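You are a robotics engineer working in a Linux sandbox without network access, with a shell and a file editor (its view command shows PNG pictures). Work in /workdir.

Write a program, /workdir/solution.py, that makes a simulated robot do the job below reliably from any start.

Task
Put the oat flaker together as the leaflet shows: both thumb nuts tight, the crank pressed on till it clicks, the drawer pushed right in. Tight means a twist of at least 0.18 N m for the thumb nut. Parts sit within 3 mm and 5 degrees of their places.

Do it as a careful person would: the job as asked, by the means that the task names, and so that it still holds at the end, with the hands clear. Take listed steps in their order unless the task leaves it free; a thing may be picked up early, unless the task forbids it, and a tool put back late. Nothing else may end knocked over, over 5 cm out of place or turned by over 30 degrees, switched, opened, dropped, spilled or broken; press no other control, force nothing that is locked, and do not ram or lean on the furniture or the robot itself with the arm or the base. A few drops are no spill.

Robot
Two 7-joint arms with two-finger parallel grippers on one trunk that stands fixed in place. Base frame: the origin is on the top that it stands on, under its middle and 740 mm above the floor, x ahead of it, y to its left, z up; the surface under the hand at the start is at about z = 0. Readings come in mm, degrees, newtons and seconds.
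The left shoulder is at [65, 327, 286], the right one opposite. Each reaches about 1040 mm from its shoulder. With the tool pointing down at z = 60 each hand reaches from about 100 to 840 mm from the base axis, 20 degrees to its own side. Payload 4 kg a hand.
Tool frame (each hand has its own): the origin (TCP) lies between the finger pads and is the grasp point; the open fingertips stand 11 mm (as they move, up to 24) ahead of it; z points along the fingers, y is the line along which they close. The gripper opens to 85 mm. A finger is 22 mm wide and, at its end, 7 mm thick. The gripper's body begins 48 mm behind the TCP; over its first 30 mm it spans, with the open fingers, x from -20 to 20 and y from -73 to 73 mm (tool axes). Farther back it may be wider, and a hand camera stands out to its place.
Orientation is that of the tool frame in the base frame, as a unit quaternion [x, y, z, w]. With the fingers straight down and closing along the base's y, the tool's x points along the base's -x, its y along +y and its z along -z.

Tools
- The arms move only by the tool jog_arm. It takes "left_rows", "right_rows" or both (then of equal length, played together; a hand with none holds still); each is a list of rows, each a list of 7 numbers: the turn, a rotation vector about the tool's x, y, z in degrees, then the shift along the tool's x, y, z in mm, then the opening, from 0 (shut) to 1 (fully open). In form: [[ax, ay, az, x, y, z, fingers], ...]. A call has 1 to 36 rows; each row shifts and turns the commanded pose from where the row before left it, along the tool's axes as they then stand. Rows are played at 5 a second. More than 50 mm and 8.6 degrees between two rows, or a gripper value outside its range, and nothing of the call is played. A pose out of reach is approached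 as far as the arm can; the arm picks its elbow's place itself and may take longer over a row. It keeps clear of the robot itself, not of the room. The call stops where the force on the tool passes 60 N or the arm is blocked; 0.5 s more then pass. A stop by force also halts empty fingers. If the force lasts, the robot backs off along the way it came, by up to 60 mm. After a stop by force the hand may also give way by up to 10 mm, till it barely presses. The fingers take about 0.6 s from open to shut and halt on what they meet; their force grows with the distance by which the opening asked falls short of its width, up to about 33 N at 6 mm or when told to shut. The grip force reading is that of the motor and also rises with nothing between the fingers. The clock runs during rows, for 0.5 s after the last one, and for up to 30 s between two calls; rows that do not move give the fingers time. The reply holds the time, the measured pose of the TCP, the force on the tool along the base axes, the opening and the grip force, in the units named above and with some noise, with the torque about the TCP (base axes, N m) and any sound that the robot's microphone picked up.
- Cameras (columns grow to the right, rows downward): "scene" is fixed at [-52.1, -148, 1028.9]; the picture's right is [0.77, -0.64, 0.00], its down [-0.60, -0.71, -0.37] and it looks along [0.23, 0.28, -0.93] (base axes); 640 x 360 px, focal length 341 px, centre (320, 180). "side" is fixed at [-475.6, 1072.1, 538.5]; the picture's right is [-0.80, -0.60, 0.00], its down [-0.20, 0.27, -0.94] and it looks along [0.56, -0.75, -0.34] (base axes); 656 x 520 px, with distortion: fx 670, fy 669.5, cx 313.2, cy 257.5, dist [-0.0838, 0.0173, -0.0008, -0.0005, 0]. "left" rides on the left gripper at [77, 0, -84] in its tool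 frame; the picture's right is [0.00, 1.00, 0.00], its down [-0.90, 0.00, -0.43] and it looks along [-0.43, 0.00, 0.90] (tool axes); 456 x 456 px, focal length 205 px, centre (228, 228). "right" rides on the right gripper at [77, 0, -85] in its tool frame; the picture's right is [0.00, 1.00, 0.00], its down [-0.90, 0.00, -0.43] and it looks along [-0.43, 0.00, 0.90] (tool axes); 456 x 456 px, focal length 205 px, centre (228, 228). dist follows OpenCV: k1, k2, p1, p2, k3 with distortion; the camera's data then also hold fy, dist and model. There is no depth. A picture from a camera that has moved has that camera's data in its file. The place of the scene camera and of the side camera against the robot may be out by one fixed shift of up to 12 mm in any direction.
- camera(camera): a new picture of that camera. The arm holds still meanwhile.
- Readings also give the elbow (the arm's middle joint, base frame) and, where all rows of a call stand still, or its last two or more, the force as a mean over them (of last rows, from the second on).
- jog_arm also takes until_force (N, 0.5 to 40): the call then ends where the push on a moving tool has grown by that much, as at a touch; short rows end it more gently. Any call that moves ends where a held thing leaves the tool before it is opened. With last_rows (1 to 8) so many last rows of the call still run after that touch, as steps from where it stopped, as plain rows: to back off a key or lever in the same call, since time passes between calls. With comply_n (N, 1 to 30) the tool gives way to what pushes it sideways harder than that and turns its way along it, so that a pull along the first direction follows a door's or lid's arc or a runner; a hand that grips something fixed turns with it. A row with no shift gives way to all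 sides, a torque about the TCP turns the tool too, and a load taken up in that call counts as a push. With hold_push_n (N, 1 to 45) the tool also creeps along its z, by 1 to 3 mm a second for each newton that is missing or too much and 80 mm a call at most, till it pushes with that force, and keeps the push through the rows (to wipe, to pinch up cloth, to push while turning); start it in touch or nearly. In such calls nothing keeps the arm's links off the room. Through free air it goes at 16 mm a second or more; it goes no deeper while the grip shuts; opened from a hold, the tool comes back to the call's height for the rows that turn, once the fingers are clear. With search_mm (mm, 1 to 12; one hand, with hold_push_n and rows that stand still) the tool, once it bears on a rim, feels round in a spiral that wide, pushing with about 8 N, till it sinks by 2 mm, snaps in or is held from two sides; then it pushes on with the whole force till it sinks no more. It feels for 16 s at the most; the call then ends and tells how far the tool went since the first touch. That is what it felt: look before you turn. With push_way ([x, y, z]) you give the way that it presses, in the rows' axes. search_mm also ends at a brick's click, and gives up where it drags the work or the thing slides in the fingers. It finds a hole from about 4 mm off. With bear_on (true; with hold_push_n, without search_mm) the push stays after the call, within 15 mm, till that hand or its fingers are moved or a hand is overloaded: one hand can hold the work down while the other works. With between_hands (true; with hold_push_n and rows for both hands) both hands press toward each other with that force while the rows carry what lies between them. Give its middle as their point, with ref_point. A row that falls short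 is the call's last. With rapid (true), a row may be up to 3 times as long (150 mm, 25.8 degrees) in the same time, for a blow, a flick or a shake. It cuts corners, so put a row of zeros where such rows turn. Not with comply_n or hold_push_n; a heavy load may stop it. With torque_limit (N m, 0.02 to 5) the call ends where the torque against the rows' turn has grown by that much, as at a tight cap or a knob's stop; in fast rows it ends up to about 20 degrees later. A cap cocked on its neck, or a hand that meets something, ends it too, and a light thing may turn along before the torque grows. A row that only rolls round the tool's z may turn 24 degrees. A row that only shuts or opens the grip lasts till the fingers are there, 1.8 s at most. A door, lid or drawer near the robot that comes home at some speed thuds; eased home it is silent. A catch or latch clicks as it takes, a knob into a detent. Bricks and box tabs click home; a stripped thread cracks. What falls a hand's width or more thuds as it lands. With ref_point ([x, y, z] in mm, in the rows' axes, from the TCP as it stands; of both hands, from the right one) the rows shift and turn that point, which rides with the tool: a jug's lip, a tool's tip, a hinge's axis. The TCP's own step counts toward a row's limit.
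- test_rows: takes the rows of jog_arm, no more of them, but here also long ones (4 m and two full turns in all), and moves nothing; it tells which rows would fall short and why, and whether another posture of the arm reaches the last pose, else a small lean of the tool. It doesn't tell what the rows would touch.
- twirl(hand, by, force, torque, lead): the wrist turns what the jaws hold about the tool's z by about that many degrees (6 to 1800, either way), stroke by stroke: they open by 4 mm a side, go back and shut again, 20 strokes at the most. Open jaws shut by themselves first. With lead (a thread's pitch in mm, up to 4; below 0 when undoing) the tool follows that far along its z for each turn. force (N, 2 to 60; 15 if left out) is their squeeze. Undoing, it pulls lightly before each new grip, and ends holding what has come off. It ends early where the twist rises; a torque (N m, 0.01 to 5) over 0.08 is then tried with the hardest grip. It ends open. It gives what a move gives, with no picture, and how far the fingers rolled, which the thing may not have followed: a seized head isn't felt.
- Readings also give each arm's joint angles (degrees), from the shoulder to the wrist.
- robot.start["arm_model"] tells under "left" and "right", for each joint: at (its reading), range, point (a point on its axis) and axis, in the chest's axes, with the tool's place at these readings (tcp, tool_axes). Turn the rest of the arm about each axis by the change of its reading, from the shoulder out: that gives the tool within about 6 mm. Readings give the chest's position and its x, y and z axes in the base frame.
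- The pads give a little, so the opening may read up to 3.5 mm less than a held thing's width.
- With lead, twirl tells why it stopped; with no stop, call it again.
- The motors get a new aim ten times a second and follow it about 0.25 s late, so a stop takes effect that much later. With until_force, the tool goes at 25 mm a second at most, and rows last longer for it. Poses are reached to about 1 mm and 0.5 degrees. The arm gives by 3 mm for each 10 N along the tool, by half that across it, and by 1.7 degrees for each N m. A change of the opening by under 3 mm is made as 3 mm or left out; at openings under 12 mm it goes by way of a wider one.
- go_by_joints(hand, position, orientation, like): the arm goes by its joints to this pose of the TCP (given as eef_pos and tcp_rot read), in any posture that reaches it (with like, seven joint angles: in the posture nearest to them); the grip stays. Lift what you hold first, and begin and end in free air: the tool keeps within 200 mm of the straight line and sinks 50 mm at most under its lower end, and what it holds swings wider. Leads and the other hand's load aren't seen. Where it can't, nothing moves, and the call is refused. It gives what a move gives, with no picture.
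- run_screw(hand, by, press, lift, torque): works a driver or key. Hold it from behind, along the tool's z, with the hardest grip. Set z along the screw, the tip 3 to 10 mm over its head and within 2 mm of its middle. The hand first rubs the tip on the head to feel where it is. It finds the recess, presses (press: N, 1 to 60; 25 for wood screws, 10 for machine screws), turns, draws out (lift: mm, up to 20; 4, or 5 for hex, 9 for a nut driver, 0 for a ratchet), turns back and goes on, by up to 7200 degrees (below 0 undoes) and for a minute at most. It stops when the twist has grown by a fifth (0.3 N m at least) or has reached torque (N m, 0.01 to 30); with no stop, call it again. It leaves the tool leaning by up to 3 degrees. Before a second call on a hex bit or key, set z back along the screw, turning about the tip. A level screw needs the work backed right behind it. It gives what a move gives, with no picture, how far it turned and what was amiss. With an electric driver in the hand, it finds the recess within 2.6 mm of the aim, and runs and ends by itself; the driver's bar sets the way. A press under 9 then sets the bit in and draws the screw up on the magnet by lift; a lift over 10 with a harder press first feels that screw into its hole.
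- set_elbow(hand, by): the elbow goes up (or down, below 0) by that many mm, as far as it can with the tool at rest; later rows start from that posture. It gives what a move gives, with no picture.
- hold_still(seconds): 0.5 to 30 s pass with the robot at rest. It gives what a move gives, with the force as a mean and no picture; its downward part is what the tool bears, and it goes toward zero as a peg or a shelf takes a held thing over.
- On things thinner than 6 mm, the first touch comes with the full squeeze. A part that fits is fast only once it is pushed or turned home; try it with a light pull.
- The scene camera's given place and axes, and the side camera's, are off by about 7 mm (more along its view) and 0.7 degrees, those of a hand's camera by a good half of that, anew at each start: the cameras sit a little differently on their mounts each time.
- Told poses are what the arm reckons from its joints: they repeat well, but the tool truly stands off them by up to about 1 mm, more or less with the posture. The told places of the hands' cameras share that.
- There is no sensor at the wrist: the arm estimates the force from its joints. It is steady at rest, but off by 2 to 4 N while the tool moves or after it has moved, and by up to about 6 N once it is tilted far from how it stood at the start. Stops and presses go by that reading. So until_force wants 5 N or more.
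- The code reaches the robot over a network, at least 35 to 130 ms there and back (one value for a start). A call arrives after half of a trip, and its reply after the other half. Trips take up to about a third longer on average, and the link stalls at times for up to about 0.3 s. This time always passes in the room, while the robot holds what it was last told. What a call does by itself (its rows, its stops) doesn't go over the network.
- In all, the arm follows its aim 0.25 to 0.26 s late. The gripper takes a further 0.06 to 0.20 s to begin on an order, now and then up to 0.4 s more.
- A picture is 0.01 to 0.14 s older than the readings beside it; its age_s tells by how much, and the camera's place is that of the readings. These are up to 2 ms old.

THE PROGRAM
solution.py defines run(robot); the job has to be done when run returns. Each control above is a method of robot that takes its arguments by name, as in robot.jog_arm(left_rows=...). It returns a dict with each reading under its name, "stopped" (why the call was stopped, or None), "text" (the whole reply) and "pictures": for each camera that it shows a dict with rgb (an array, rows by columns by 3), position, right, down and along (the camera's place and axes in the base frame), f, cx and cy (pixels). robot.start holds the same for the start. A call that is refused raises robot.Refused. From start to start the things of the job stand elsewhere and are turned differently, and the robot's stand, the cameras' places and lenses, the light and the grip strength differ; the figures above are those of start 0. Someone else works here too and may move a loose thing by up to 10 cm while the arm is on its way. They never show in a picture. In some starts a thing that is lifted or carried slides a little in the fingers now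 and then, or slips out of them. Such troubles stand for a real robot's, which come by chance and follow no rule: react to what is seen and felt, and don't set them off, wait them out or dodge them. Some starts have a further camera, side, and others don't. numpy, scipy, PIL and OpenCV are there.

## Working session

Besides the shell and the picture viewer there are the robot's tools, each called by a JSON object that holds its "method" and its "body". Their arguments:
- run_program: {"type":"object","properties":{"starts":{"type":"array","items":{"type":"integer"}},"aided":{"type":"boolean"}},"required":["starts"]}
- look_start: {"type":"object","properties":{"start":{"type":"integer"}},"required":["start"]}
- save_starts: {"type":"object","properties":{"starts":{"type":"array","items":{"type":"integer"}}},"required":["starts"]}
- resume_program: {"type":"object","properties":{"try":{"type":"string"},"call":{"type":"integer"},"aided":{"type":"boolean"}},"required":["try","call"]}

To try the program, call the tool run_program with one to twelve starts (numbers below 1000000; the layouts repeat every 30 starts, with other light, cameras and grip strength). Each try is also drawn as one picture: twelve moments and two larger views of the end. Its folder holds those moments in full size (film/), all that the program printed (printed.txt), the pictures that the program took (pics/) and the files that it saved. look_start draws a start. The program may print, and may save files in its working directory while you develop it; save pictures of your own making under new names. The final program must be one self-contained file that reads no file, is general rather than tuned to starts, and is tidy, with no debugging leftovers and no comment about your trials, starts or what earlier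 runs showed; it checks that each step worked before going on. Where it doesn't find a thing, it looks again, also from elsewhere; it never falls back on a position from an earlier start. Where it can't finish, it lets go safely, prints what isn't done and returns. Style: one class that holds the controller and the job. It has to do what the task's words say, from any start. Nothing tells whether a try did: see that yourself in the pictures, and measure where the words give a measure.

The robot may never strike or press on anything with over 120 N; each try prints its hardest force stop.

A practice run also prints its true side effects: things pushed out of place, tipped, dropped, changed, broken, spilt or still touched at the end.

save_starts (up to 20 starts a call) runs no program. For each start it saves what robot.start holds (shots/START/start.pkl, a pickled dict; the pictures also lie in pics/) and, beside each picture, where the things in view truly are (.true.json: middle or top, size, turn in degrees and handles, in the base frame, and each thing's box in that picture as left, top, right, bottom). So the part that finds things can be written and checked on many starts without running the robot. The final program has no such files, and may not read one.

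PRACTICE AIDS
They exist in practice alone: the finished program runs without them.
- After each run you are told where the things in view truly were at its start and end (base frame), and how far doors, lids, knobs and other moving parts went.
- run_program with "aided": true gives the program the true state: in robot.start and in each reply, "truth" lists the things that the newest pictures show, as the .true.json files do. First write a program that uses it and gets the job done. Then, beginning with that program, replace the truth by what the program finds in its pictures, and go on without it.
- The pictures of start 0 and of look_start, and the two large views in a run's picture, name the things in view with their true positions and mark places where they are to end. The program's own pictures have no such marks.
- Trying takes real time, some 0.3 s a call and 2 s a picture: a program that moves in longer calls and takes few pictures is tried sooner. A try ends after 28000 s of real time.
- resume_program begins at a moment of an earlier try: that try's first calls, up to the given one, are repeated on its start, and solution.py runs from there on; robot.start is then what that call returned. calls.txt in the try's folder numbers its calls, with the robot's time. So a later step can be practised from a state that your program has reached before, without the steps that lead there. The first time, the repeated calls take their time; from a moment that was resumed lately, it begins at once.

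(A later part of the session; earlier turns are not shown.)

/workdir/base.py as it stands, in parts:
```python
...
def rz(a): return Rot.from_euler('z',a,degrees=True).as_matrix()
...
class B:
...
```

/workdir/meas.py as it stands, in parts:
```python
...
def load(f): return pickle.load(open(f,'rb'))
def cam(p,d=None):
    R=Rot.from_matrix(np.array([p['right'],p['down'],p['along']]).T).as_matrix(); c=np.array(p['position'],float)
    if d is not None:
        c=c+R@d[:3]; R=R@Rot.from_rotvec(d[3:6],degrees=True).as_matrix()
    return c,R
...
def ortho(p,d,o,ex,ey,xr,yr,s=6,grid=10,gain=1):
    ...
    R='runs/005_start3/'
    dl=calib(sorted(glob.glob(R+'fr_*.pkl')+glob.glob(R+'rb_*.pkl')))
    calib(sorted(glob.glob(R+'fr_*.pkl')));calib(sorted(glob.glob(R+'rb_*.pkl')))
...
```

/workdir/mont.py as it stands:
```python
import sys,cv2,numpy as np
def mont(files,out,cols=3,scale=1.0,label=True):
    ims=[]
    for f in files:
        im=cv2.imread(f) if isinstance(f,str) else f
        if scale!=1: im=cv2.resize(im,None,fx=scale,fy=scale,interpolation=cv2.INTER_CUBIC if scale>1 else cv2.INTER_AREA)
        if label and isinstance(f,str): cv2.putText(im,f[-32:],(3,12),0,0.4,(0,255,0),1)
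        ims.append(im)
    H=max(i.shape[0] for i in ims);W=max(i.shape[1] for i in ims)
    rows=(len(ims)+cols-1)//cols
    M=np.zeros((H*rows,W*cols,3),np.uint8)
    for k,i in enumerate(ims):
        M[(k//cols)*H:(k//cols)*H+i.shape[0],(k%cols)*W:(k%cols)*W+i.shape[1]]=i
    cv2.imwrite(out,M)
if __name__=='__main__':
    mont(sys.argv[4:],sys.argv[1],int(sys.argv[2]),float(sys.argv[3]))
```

View /workdir/tmp/a.png

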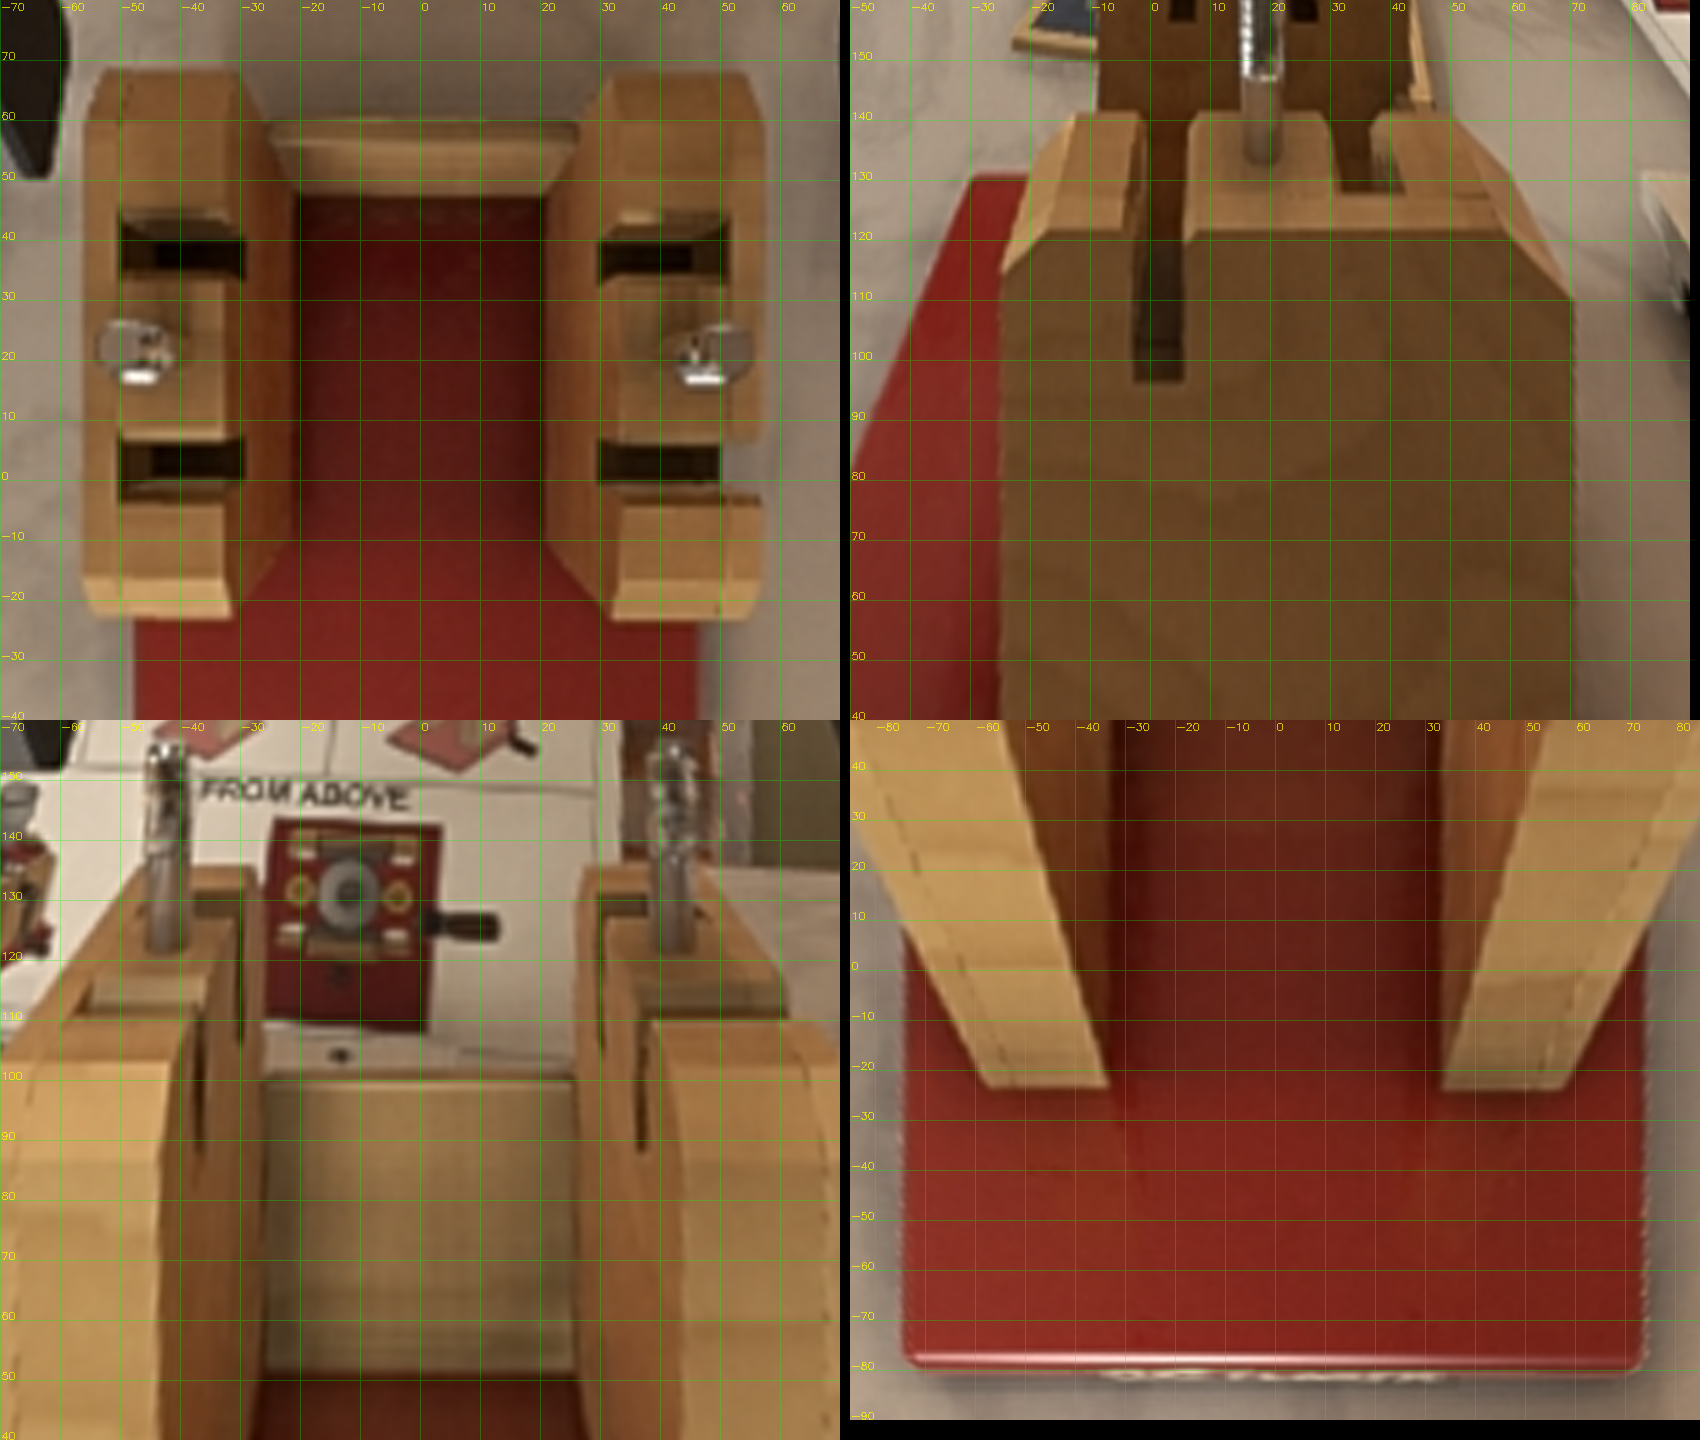

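```bash
cd /workdir; cat > tmp/o.py <<'E'
import sys; sys.path.insert(0,'.')
from meas import *; from mont import mont
R='runs/005_start3/'; dl,dr=np.load('tmp/d3.npy')
Rf=rz(-90); o=np.array([280,338,0.]); ex,ey,ez=Rf.T
R2=rz(-87); o2=np.array([322,-325,0.]); fx,fy,_=R2.T
ims=[ortho(load(R+'rb_01.pkl'),dl,o+ez*28,ex,ey,(-100,45),(-25,85),6),
 ortho(load(R+'hb_01.pkl'),dr,o2+ez*19,fx,fy,(-25,120),(-10,100),6,gain=2),
 ortho(load(R+'hb_04.pkl'),dr,o2+ez*54,fx,fy,(-35,110),(-100,10),6),
 ortho(load(R+'ho_03.pkl'),dr,np.array([407,-40,0.]),[1,0,0],ez,(-70,75),(-15,95),6)]
mont(ims,'tmp/a.png',2)
ims=[ortho(load(R+'rb_11.pkl'),dl,np.array([233,268,0.]),[-1,0,0],ez,(-45,45),(0,55),7),
 ortho(load(R+'hb_12.pkl'),dr,o2+fx*2,-fy,ez,(10,100),(0,65),7,gain=1.5),
 ortho(load(R+'hb_11.pkl'),dr,o2+fx*5,-fy,ez,(-90,0),(0,55),7,gain=2.5),
 ortho(load(R+'hb_03.pkl'),dr,np.array([318,-250,0.]),[0,-1,0],ez,(-40,50),(-10,45),7,gain=1.5),
 ortho(load(R+'rb_09.pkl'),dl,np.array([279,338,0.]),[0,1,0],ez,(-60,30),(0,55),7,gain=1.5),
 ortho(load(R+'rb_02.pkl'),dl,o+ez*24,ex,ey,(-100,30),(-100,-20),4.8),
 ]
mont(ims,'tmp/b.png',3)
E
python tmp/o.py
```

```text
(no output)
```

View /workdir/tmp/a.png

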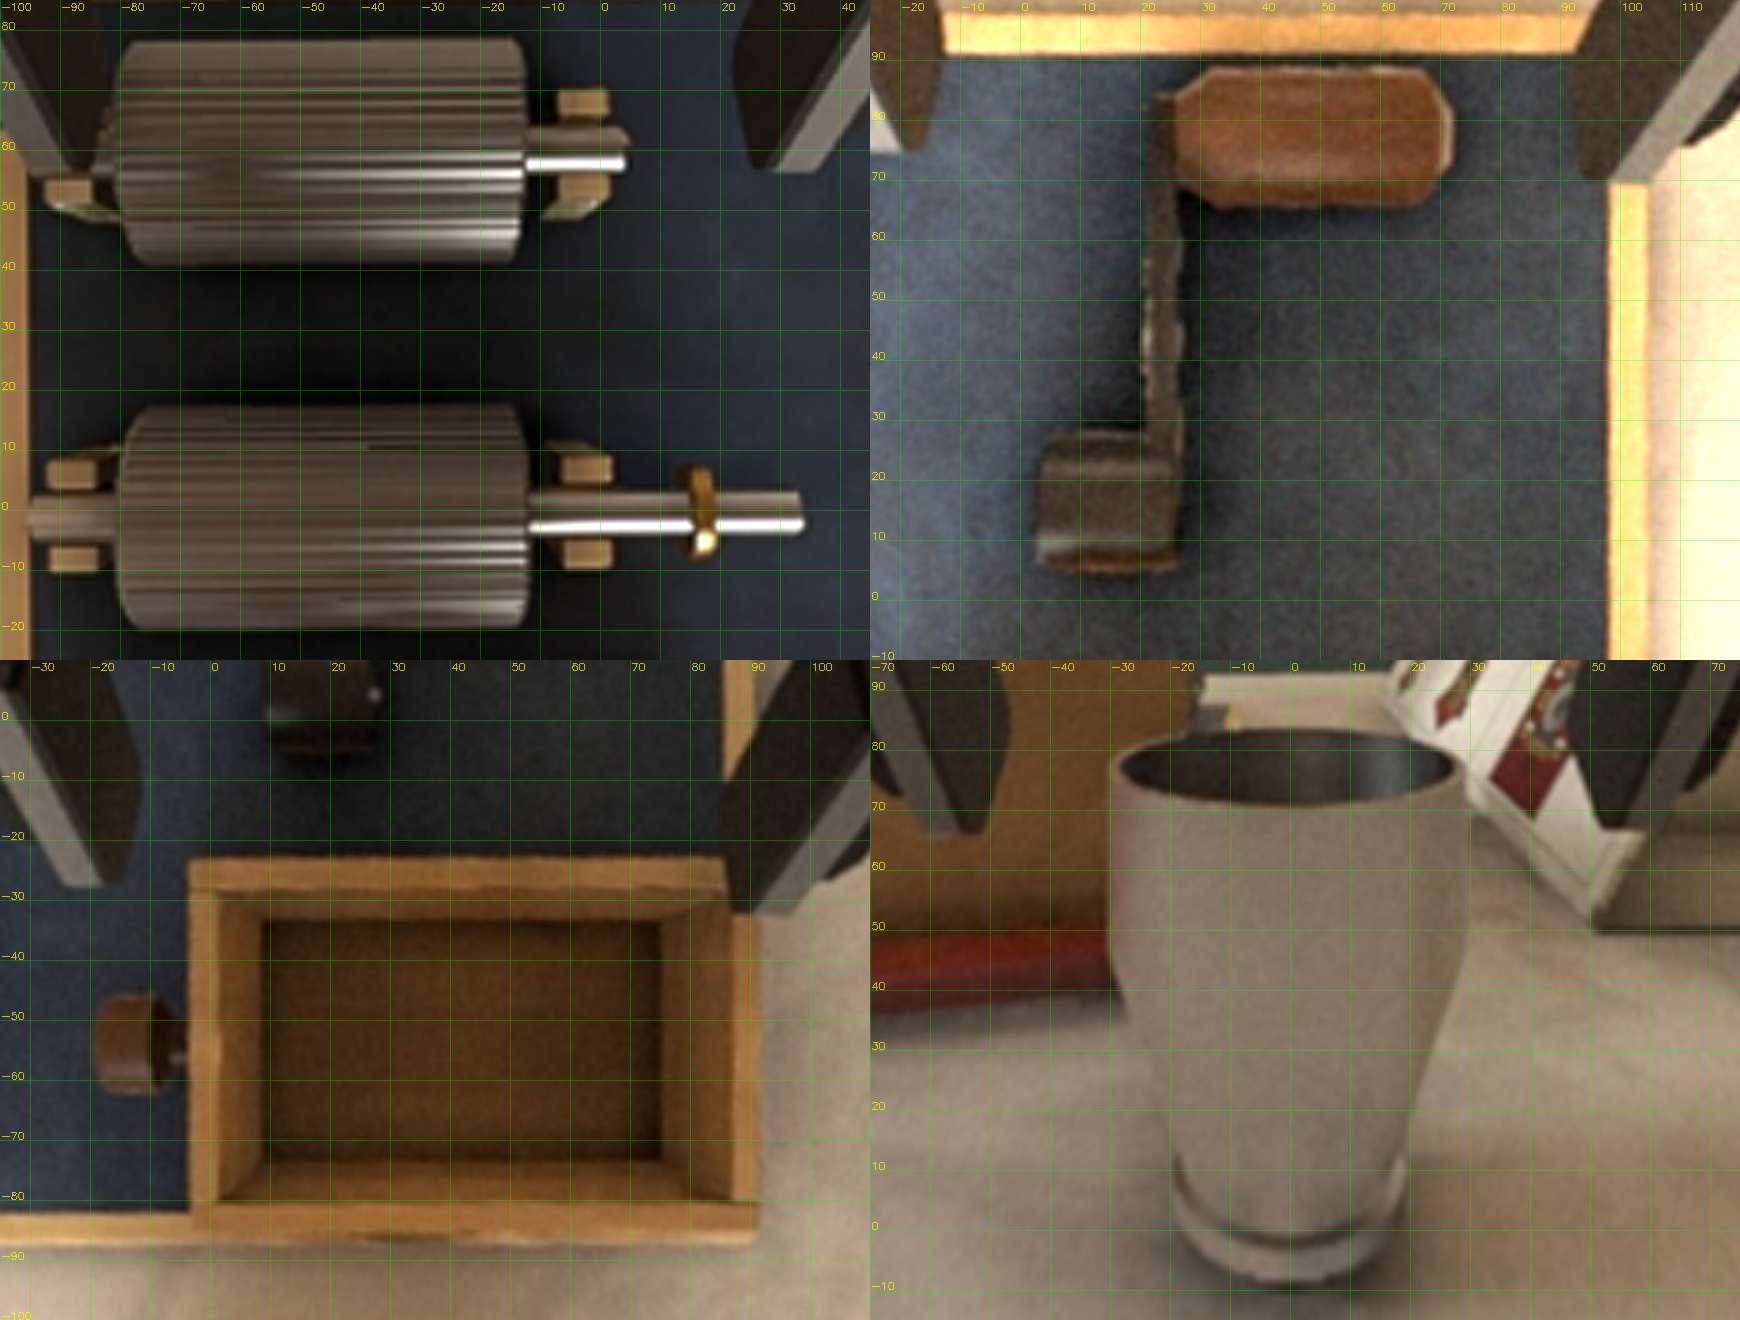

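View /workdir/tmp/b.png

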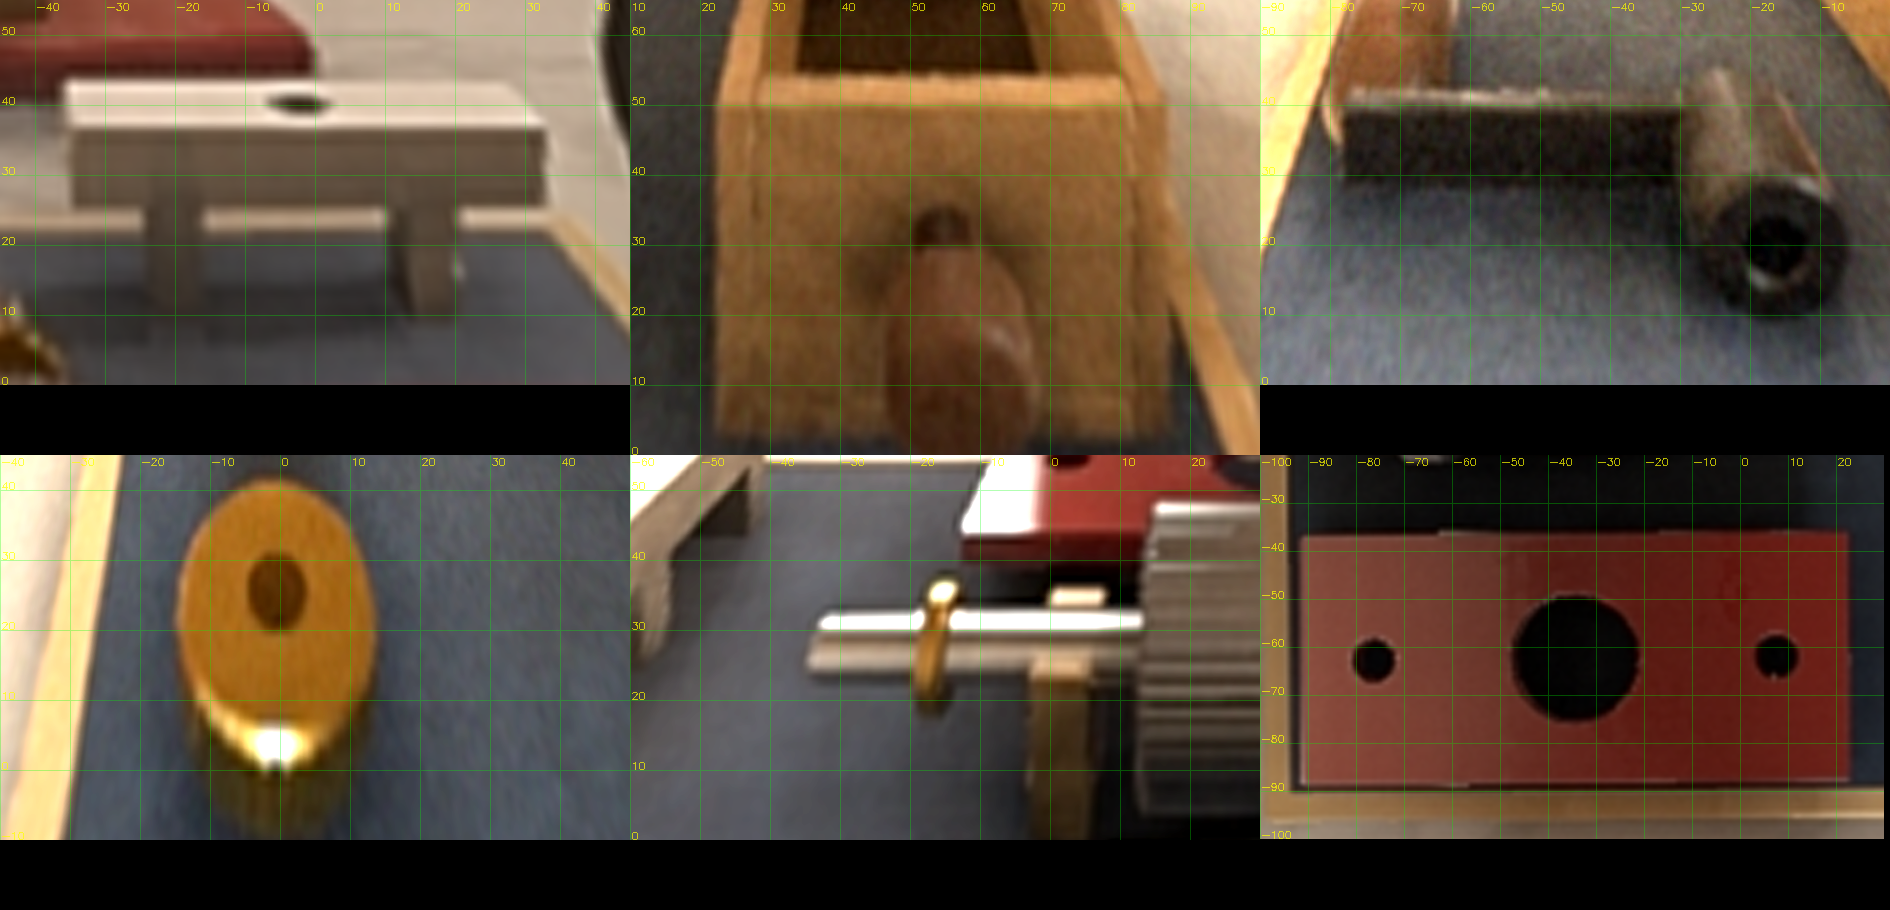

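```bash
cd /workdir; mkdir -p src; cat > src/a_geo.py <<'E'
"""Puts the oat flaker together: rollers, bearing blocks, cover, nuts, hopper, crank, drawer.

Lengths are in mm and angles in degrees.  A pose is a 4 x 4 matrix in the base frame.
"""
import itertools
from types import SimpleNamespace as Rec

import cv2
import numpy as np
from scipy.spatial import ConvexHull
from scipy.spatial.transform import Rotation

X, Y, Z = np.eye(3)


# ---------------------------------------------------------------- poses

def unit(v):
    return v / (np.linalg.norm(v, axis=-1, keepdims=True) + 1e-12)


def turn(axis, angle):
    return cv2.Rodrigues(np.radians(angle) * np.asarray(axis, float))[0]


def pose(p=(0, 0, 0), R=None):
    T = np.eye(4)
    T[:3, 3] = p
    if R is not None:
        T[:3, :3] = R
    return T


def spin(axis, angle):
    return pose(R=turn(axis, angle))


def inv(T):
    return pose(-T[:3, 3] @ T[:3, :3], T[:3, :3].T)


def place(T, points):
    return np.asarray(points, float) @ T[:3, :3].T + T[:3, 3]


def shifted(T, by):
    return pose(T[:3, 3] + by, T[:3, :3])


def rotvec(R):
    return Rotation.from_matrix(R).as_rotvec(degrees=True)


def gap(A, B):
    """Shift and turn (base axes) that take pose A to pose B."""
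    return np.r_[B[:3, 3] - A[:3, 3], rotvec(B[:3, :3] @ A[:3, :3].T)]


def nudged(T, step):
    return pose(T[:3, 3] + step[:3], turn(step[3:6], 1) @ T[:3, :3])


def apart(A, B):
    step = gap(A, B)
    return np.linalg.norm(step[:3]), np.linalg.norm(step[3:])


def heading(v):
    return np.degrees(np.arctan2(v[1], v[0]))


def angle_between(a, b):
    return np.degrees(np.arccos(np.clip(unit(a) @ unit(b), -1, 1)))


# ---------------------------------------------------------------- shapes

def box(xs, ys, zs):
    return np.array(list(itertools.product(xs, ys, zs)), float)


def prism(xs, outline_yz):
    return np.array([(x, y, z) for x in xs for y, z in outline_yz], float)


def circle(centre, axis, radius, count):
    """Points and tangents of a circle."""
    a = unit(np.cross(axis, (0.0, 1.0, 0.001)))
    b = np.cross(axis, a)
    t = np.linspace(0, 2 * np.pi, count, endpoint=False)[:, None]
    return centre + radius * (np.cos(t) * a + np.sin(t) * b), np.cos(t) * b - np.sin(t) * a


def faces(corners):
    planes = ConvexHull(corners).equations
    return planes[np.sort(np.unique(planes.round(2) + 0.0, axis=0, return_index=True)[1])]


def convex_set(solids):
    planes = [faces(s) for s in solids]
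    return Rec(planes=np.vstack(planes).astype(np.float32),
               first=np.cumsum([0] + [len(p) for p in planes[:-1]]))


def clearance(body, points):
    """About how far each point lies outside a set of convex solids; below 0 is inside."""
    side = points.astype(np.float32) @ body.planes[:, :3].T + body.planes[:, 3]
    return np.maximum.reduceat(side, body.first, axis=-1).min(-1)


def hidden(body, points, eye, shrink=0.05):
    """Which points a set of convex solids hides from the eye."""
    normals, offsets = body.planes[:, :3].T, body.planes[:, 3] + np.float32(shrink)
    near = points.astype(np.float32) @ normals + offsets
    fall = near - (eye.astype(np.float32) @ normals + offsets)
    t = near / np.where(abs(fall) < 1e-6, np.float32(1e-6), fall)
    enter = np.maximum.reduceat(np.where(fall > -1e-6, t, 0), body.first, axis=1)
    leave = np.minimum.reduceat(np.where(fall > -1e-6, 1, t), body.first, axis=1)
    return (np.maximum(enter, 0) < np.minimum(leave, 1)).any(1)


def shape(solids=(), turned=(), holes=(), unseen=(), step=2.5):
    """A part made of convex solids and turned bodies (origin, axis, [(along, radius), ...]).

    holes are rims (centre, axis, radius); unseen solids hide things but give no edges.
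    """
    points, tangents, cones = [], [], []
    for corners in solids:
        planes = faces(corners)
        on = abs(corners @ planes[:, :3].T + planes[:, 3]) < 0.02
        for i, j in itertools.combinations(range(len(corners)), 2):
            if (on[i] & on[j]).sum() >= 2:
                run = corners[j] - corners[i]
                count = int(np.linalg.norm(run) / step + 0.63) or 1
                points.append(corners[i] + (np.arange(count)[:, None] + 0.5) / count * run)
                tangents.append(np.tile(unit(run), (count, 1)))
    drums = []
    rims = list(holes)
    for origin, axis, profile in turned:
        rims += [(np.add(origin, s * axis), axis, r) for s, r in profile]
        for (s0, r0), (s1, r1) in zip(profile, profile[1:]):
            if abs(s1 - s0) > 0.2:
                ends = np.add(origin, s0 * axis), np.add(origin, s1 * axis)
                cones.append((ends[0], ends[1], r0, r1))
                drums.append(np.vstack([circle(ends[0], axis, r0, 16)[0],
                                        circle(ends[1], axis, r1, 16)[0]]))
    body = convex_set([*solids, *drums, *unseen])
    if points:
        p, t = np.vstack(points), np.vstack(tangents)
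        a = unit(np.cross(t, (0.31, 0.53, 0.79)))
        w = np.linspace(0, 2 * np.pi, 24, endpoint=False)[:, None, None]
        around = p + 0.3 * (np.cos(w) * a + np.sin(w) * np.cross(t, a))
        filled = (clearance(body, around) < 0).sum(0)
        crease = (abs(filled - 12) > 1) & (filled < 23)
        points, tangents = [p[crease]], [t[crease]]
    for centre, axis, radius in rims:
        p, t = circle(np.asarray(centre, float), axis, radius, max(14, int(6.3 * radius / step)))
        points.append(p)
        tangents.append(t)
    return Rec(body=body, points=np.vstack(points), tangents=np.vstack(tangents), cones=cones,
               corners=np.vstack([*solids, *drums, *unseen]), step=step)


def outline(form, eye):
    """The points and tangents of the edges and contours seen from the eye (part's frame)."""
    points, tangents = [form.points], [form.tangents]
    for a, b, r0, r1 in form.cones:
        length = np.linalg.norm(b - a)
        axis = (b - a) / length
        along = (eye - a) @ axis
        out = eye - a - along * axis
        cosine = (r0 + (r1 - r0) * along / length) / (np.linalg.norm(out) + 1e-9)
        count = int(length / form.step + 0.13)
        if abs(cosine) < 0.97 and count:
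            for side in (-1, 1):
                way = cosine * unit(out) + side * np.sqrt(1 - cosine ** 2) * np.cross(axis, unit(out))
                run = b + r1 * way - a - r0 * way
                points.append(a + r0 * way + (np.arange(count)[:, None] + 0.5) / count * run)
                tangents.append(np.tile(unit(run), (count, 1)))
    points, tangents = np.vstack(points), np.vstack(tangents)
    seen = ~hidden(form.body, points, eye)
    return points[seen], tangents[seen]


E
cat > src/c_vis.py <<'E'
# ---------------------------------------------------------------- fitting shapes to pictures

def project(view, points):
    """Pixel places and depths of base-frame points."""
    local = (points - view.pose[:3, 3]) @ view.pose[:3, :3]
    depth = np.maximum(local[..., 2], 1.0)
    return local[..., :2] / depth[..., None] * view.f + view.centre, depth


def sample(image, uv):
    uv = uv.astype(np.float32)
    return cv2.remap(image, uv[..., 0], uv[..., 1], cv2.INTER_LINEAR, borderMode=cv2.BORDER_REPLICATE)


def is_open(view, uv):
    """Which pixel places show the room rather than the gripper or nothing."""
    height, width = view.free.shape
    u = np.clip(uv[..., 0] + 0.5, 0, width - 1).astype(int)
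    v = np.clip(uv[..., 1] + 0.5, 0, height - 1).astype(int)
    return view.free[v, u]


def edges_in_view(form, T, view, others=()):
    """A part's visible edge points with their pixel places and the normals in the picture."""
    eye = view.pose[:3, 3]
    points, tangents = outline(form, place(inv(T), eye))
    points, tangents = place(T, points), tangents @ T[:3, :3].T
    uv, depth = project(view, points)
    run = project(view, points + tangents)[0] - uv
    keep = is_open(view, uv) & (depth > 25) & (np.linalg.norm(run, axis=1) > 0.25 * view.f / depth)
    for other, where, shrink in (*others, *view.blockers):
        back = inv(where)
        keep[keep] = ~hidden(other.body, place(back, points[keep]), place(back, eye), shrink)
    return points[keep], uv[keep], unit(run[keep]) @ ((0, 1), (-1, 0))


def find_edges(view, uv, normals, reach):
    """How far along each normal the likeliest picture edge lies, and its strength (0 to 1)."""
    steps = np.arange(-np.ceil(2 * reach) - 3, np.ceil(2 * reach) + 3.5) / 2
    line = uv[:, None] + steps[:, None] * normals[:, None]
    side = 1.1 * normals[:, None, ::-1] * (1, -1)
    left, middle, right = (sample(view.image, line + k * side) for k in (-1, 0, 1))
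    mean = (left + middle + right) / 3
    across = np.linalg.norm(mean[:, 2:] - mean[:, :-2], axis=2)
    along = np.linalg.norm(right - left, axis=2)[:, 1:-1] / 2.2
    before, peak, after = across[:, :-2], across[:, 1:-1], across[:, 2:]
    strength = (peak - along[:, 1:-1] - 2) / (mean[:, 2:-2].mean(2) + 25)
    strength = np.where((peak >= before) & (peak > after), np.maximum(strength, 0), 0)
    strength = strength / (strength + 0.12)
    offset = steps[2:-2] + 0.25 * (before - after) / np.minimum(before - 2 * peak + after, -1e-6)
    best = np.arange(len(uv)), np.argmax(strength * np.exp(-0.7 * (steps[2:-2] / reach) ** 2), 1)
    return np.where(strength[best] > 0, offset[best], reach), strength[best]


def edge_terms(form, T, view, reach, others=()):
    """Edge offsets (px), strengths, and how a shift and turn of the part would change them."""
    points, uv, normals = edges_in_view(form, T, view, others)
    if len(points) < 3:
        return np.zeros(0), np.zeros(0), np.zeros((0, 6))
    offset, strength = find_edges(view, uv, normals, reach)
    depth = project(view, points)[1]
    slope = np.c_[normals * view.f, -((uv - view.centre) * normals).sum(1)] / depth[:, None]
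    slope = slope @ view.pose[:3, :3].T
    return offset, strength, np.c_[slope, np.radians(np.cross(points - T[:3, 3], slope))]


def weights(offset, strength, reach):
    return strength / (1 + (offset / (0.3 * reach)) ** 2) ** 1.5


def fit(form, T, views, spread, reaches=(4, 3, 2, 1.5, 1.2), others=(), axes=np.eye(3)):
    """Refines a pose on the pictures' edges.

    spread tells how far the pose may be off along and about the given axes.  Returns the pose
    and the share of the part's edges that the pictures bear out.
    """
    frame = np.kron(np.eye(2), axes)
    prior = frame @ np.diag(np.asarray(spread, float) ** -2) @ frame.T
    start = T
    for reach in reaches:
        terms = [edge_terms(form, T, view, reach, others) for view in views]
        offset, strength, slopes = (np.concatenate(t) for t in zip(*terms))
        if len(offset) < 12:
            return Rec(pose=start, score=0.0, count=len(offset))
        step = np.zeros(6)
        for _ in range(4):
            w = weights(offset - slopes @ step, strength, reach) / (0.4 * reach) ** 2
            step = np.linalg.solve(slopes.T * w @ slopes + prior,
                                   slopes.T * w @ offset + prior @ gap(T, start))
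        T = nudged(T, step)
    near = np.exp(-((offset - slopes @ step) / 0.8) ** 2)
    return Rec(pose=T, score=float(np.mean(near * np.minimum(strength / 0.45, 1))), count=len(offset))


E
cat > dev.py <<'E'
import sys,glob,pickle,time
for f in sorted(glob.glob('/workdir/src/[a-e]_*.py')): exec(compile(open(f).read(),f,'exec'))
from mont import mont
np.set_printoptions(precision=2,suppress=True,linewidth=170)
def load(f): return pickle.load(open(f,'rb'))
_free=np.ones((456,456),np.uint8)
for sg in(1,-1):
    cv2.fillPoly(_free,[np.array([(228+sg*x,y) for x,y in[(62,255),(105,255),(135,300),(240,325),(240,460),(0,460),(0,350),(62,330)]],np.int32)],0)
_free[:3]=0;_free[:,:3]=0;_free[:,-3:]=0
def mkview(p,d=np.zeros(6)):
    if isinstance(p,str):p=load(p)
    R=Rotation.from_matrix(np.array([p['right'],p['down'],p['along']]).T).as_matrix()
    told=pose(p['position'],R)
    return Rec(image=p['rgb'].astype(np.float32),told=told,pose=told@nudged(np.eye(4),d),f=p['f'],centre=np.array([p['cx']-.5,p['cy']-.5]),free=_free>0,blockers=[])
def draw(view,items,s=3,pad=25,gain=1.0,size=None,flip=True):
    im=np.clip(view.image[:,:,::-1]*gain,0,255).astype(np.uint8)
    im=cv2.resize(im,None,fx=s,fy=s,interpolation=cv2.INTER_CUBIC);U=[]
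    for k,(form,T) in enumerate(items):
        P,uv,n=edges_in_view(form,T,view,[(f2,T2,0.3) for j,(f2,T2) in enumerate(items) if j!=k]);U.append(uv)
        for u in (uv+.5)*s-.5: cv2.circle(im,tuple(int(round(x*8)) for x in u),6,(0,255,0),-1,cv2.LINE_AA,3)
    U=np.vstack(U)
    if len(U) and pad is not None:
        a=np.maximum(U.min(0)-pad,0).astype(int)*s;b=(U.max(0)+pad).astype(int)*s
        im=im[a[1]:b[1],a[0]:b[0]]
    if flip: im=np.ascontiguousarray(im[::-1,::-1])
    if size: k=size/max(im.shape[:2]);im=cv2.resize(im,None,fx=k,fy=k,interpolation=cv2.INTER_AREA)
    return im
E
cat > geofit.py <<'E'
from dev import *
def geofit(build,par,T,files,d,spread,fitd=False,fixed=(),others=(),reaches=(4,3,2,2,1.5,1.2,1.2,1,1),perview=0.4):
    P=[load(f) for f in files];par=dict(par);keys=[k for k in par if k not in fixed];p0=dict(par);T0=T;d=np.array(d);V=np.zeros((len(P),6))
    for reach in reaches:
        form=build(**par);forms=[build(**{**par,k:par[k]+0.002}) for k in keys]
        rows=[];n=12+len(keys)+6*len(P)
        for i,p in enumerate(P):
            v=mkview(p,d);v.pose=nudged(v.pose,V[i])
            pts,uv,nr=edges_in_view(form,T,v,others)
            if len(pts)<3: continue
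            off,st,J=edge_terms(form,T,v,reach,others)
            A=np.zeros((len(off),n));A[:,:6]=J
            Jc=-np.c_[J[:,:3],np.radians(np.cross(pts-v.pose[:3,3],J[:,:3]))]
            A[:,6:12]=np.c_[Jc[:,:3]@v.pose[:3,:3],Jc[:,3:]@v.pose[:3,:3]]
            A[:,12+len(keys)+6*i:][:,:6]=Jc
            from scipy.spatial import cKDTree
            for k,f2 in enumerate(forms):
                q=place(T,outline(f2,place(inv(T),v.pose[:3,3]))[0]);dd,ii=cKDTree(q).query(pts)
                A[:,12+k]=np.where(dd<0.02,((q[ii]-pts)*J[:,:3]).sum(1)/0.002,0)
            rows.append((off,st,A))
        off,st,A=(np.concatenate(t) for t in zip(*rows))
        sig=np.r_[spread,[10,10,10,1,1,1] if fitd else [1e-3]*6,[2]*len(keys),np.tile([perview]*3+[perview/6]*3,len(P))]
        cur=np.r_[gap(T0,T),d*fitd,[par[k]-p0[k] for k in keys],V.ravel()]
        x=np.zeros(n)
        for _ in range(4):
            w=weights(off-A@x,st,reach)/(0.4*reach)**2;H=A.T*w@A+np.diag(sig**-2.)
            x=np.linalg.solve(H,A.T*w@off-cur/sig**2)
        T=nudged(T,x[:6]);d=d+x[6:12];V+=x[12+len(keys):].reshape(-1,6)
        for k,key in enumerate(keys): par[key]+=x[12+k]
    sd=np.sqrt(np.diag(np.linalg.inv(H)))
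    print(build.__name__,'pos',T[:3,3],'rot',rotvec(T[:3,:3]),'d',d,'medres',np.median(abs(off-A@x)).round(2),'V',V.std(0))
    print('  ',{k:f'{par[k]:.2f}'+('?' if sd[12+i]>.3 else '') for i,k in enumerate(keys)})
    return build(**par),T,d
def frame(xi=33,xm=51,xo=57,yf=-44,yb=50,top=122,cf=8,cb=12,s0=14,s1=23,sb=96,l0=1,l1=2,ld=4,sx=42,st=156,bz=12,wy=44,wz=60):
    S=[]
    for sg in(-1,1):
        for xs in((sg*xi,sg*xm),)+(((xm,xo),) if sg>0 else ()):
            S+=[prism(xs,[(yf,bz),(-s1,bz),(-s1,top-ld),(-s1-l1,top),(yf+cf,top),(yf,top-cf)]),box(xs,(-s1,-s0),(bz,sb))]
        xs=(sg*xi,sg*xm)
        S+=[prism(xs,[(-s0,bz),(s0,bz),(s0,top-ld),(s0-l0,top),(l0-s0,top),(-s0,top-ld)]),box(xs,(s0,s1),(bz,sb)),
            prism(xs,[(yb,bz),(s1,bz),(s1,top-ld),(s1+l1,top),(yb-cb,top),(yb,top-cb)])]
    S+=[prism((-xo,-xm),[(yf,bz),(yb,bz),(yb,top-cb),(yb-cb,top),(yf+cf,top),(yf,top-cf)]),
        prism((xm,xo),[(-s0,bz),(yb,bz),(yb,top-cb),(yb-cb,top),(l0-s0,top),(-s0,top-ld)]),box((-xi,xi),(wy,yb),(bz,wz))]
    return shape(S,turned=[((sg*sx,0,0),Z,[(top,4),(st,4)]) for sg in(-1,1)],unseen=[box((-75,75),(-100,60),(0,bz))])
def defaults(f): return dict(zip(f.__code__.co_varnames,map(float,f.__defaults__)))
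if __name__=='__main__':
    R='runs/005_start3/'; dl,dr=np.load('tmp/d3.npy')
    T=pose((300,95,0),turn(Z,-78))@pose((0,20,0));files=sorted(glob.glob(R+'fr_*.pkl'))
    t=time.time()
    form,T,dl=geofit(frame,defaults(frame),T,files,dl,[5,5,2,.3,.3,3],True,fixed=('bz',))
    print(time.time()-t,len(form.points))
    np.save('tmp/d3l.npy',dl)
    mont([draw(mkview(files[i],dl),[(form,T)],4,8,size=600) for i in(0,2,5,7,10,13)],'tmp/a.png',3)
E
python geofit.py
```

```text
frame pos [320.11  99.17   1.09] rot [  0.08  -0.05 -78.34] d [ 4.14 -1.12 -8.63 -0.03 -0.15 -0.15] medres 0.19 V [0.15 0.17 0.21 0.03 0.04 0.02]
   {'xi': '33.32', 'xm': '51.27', 'xo': '57.44', 'yf': '-45.35', 'yb': '51.30', 'top': '120.49?', 'cf': '8.05', 'cb': '11.96', 's0': '14.44', 's1': '22.89', 'sb': '94.61?', 'l0': '0.22', 'l1': '2.01', 'ld': '3.24', 'sx': '42.43', 'st': '153.25?', 'wy': '46.09', 'wz': '66.35'}
43.34637928009033 1277
```

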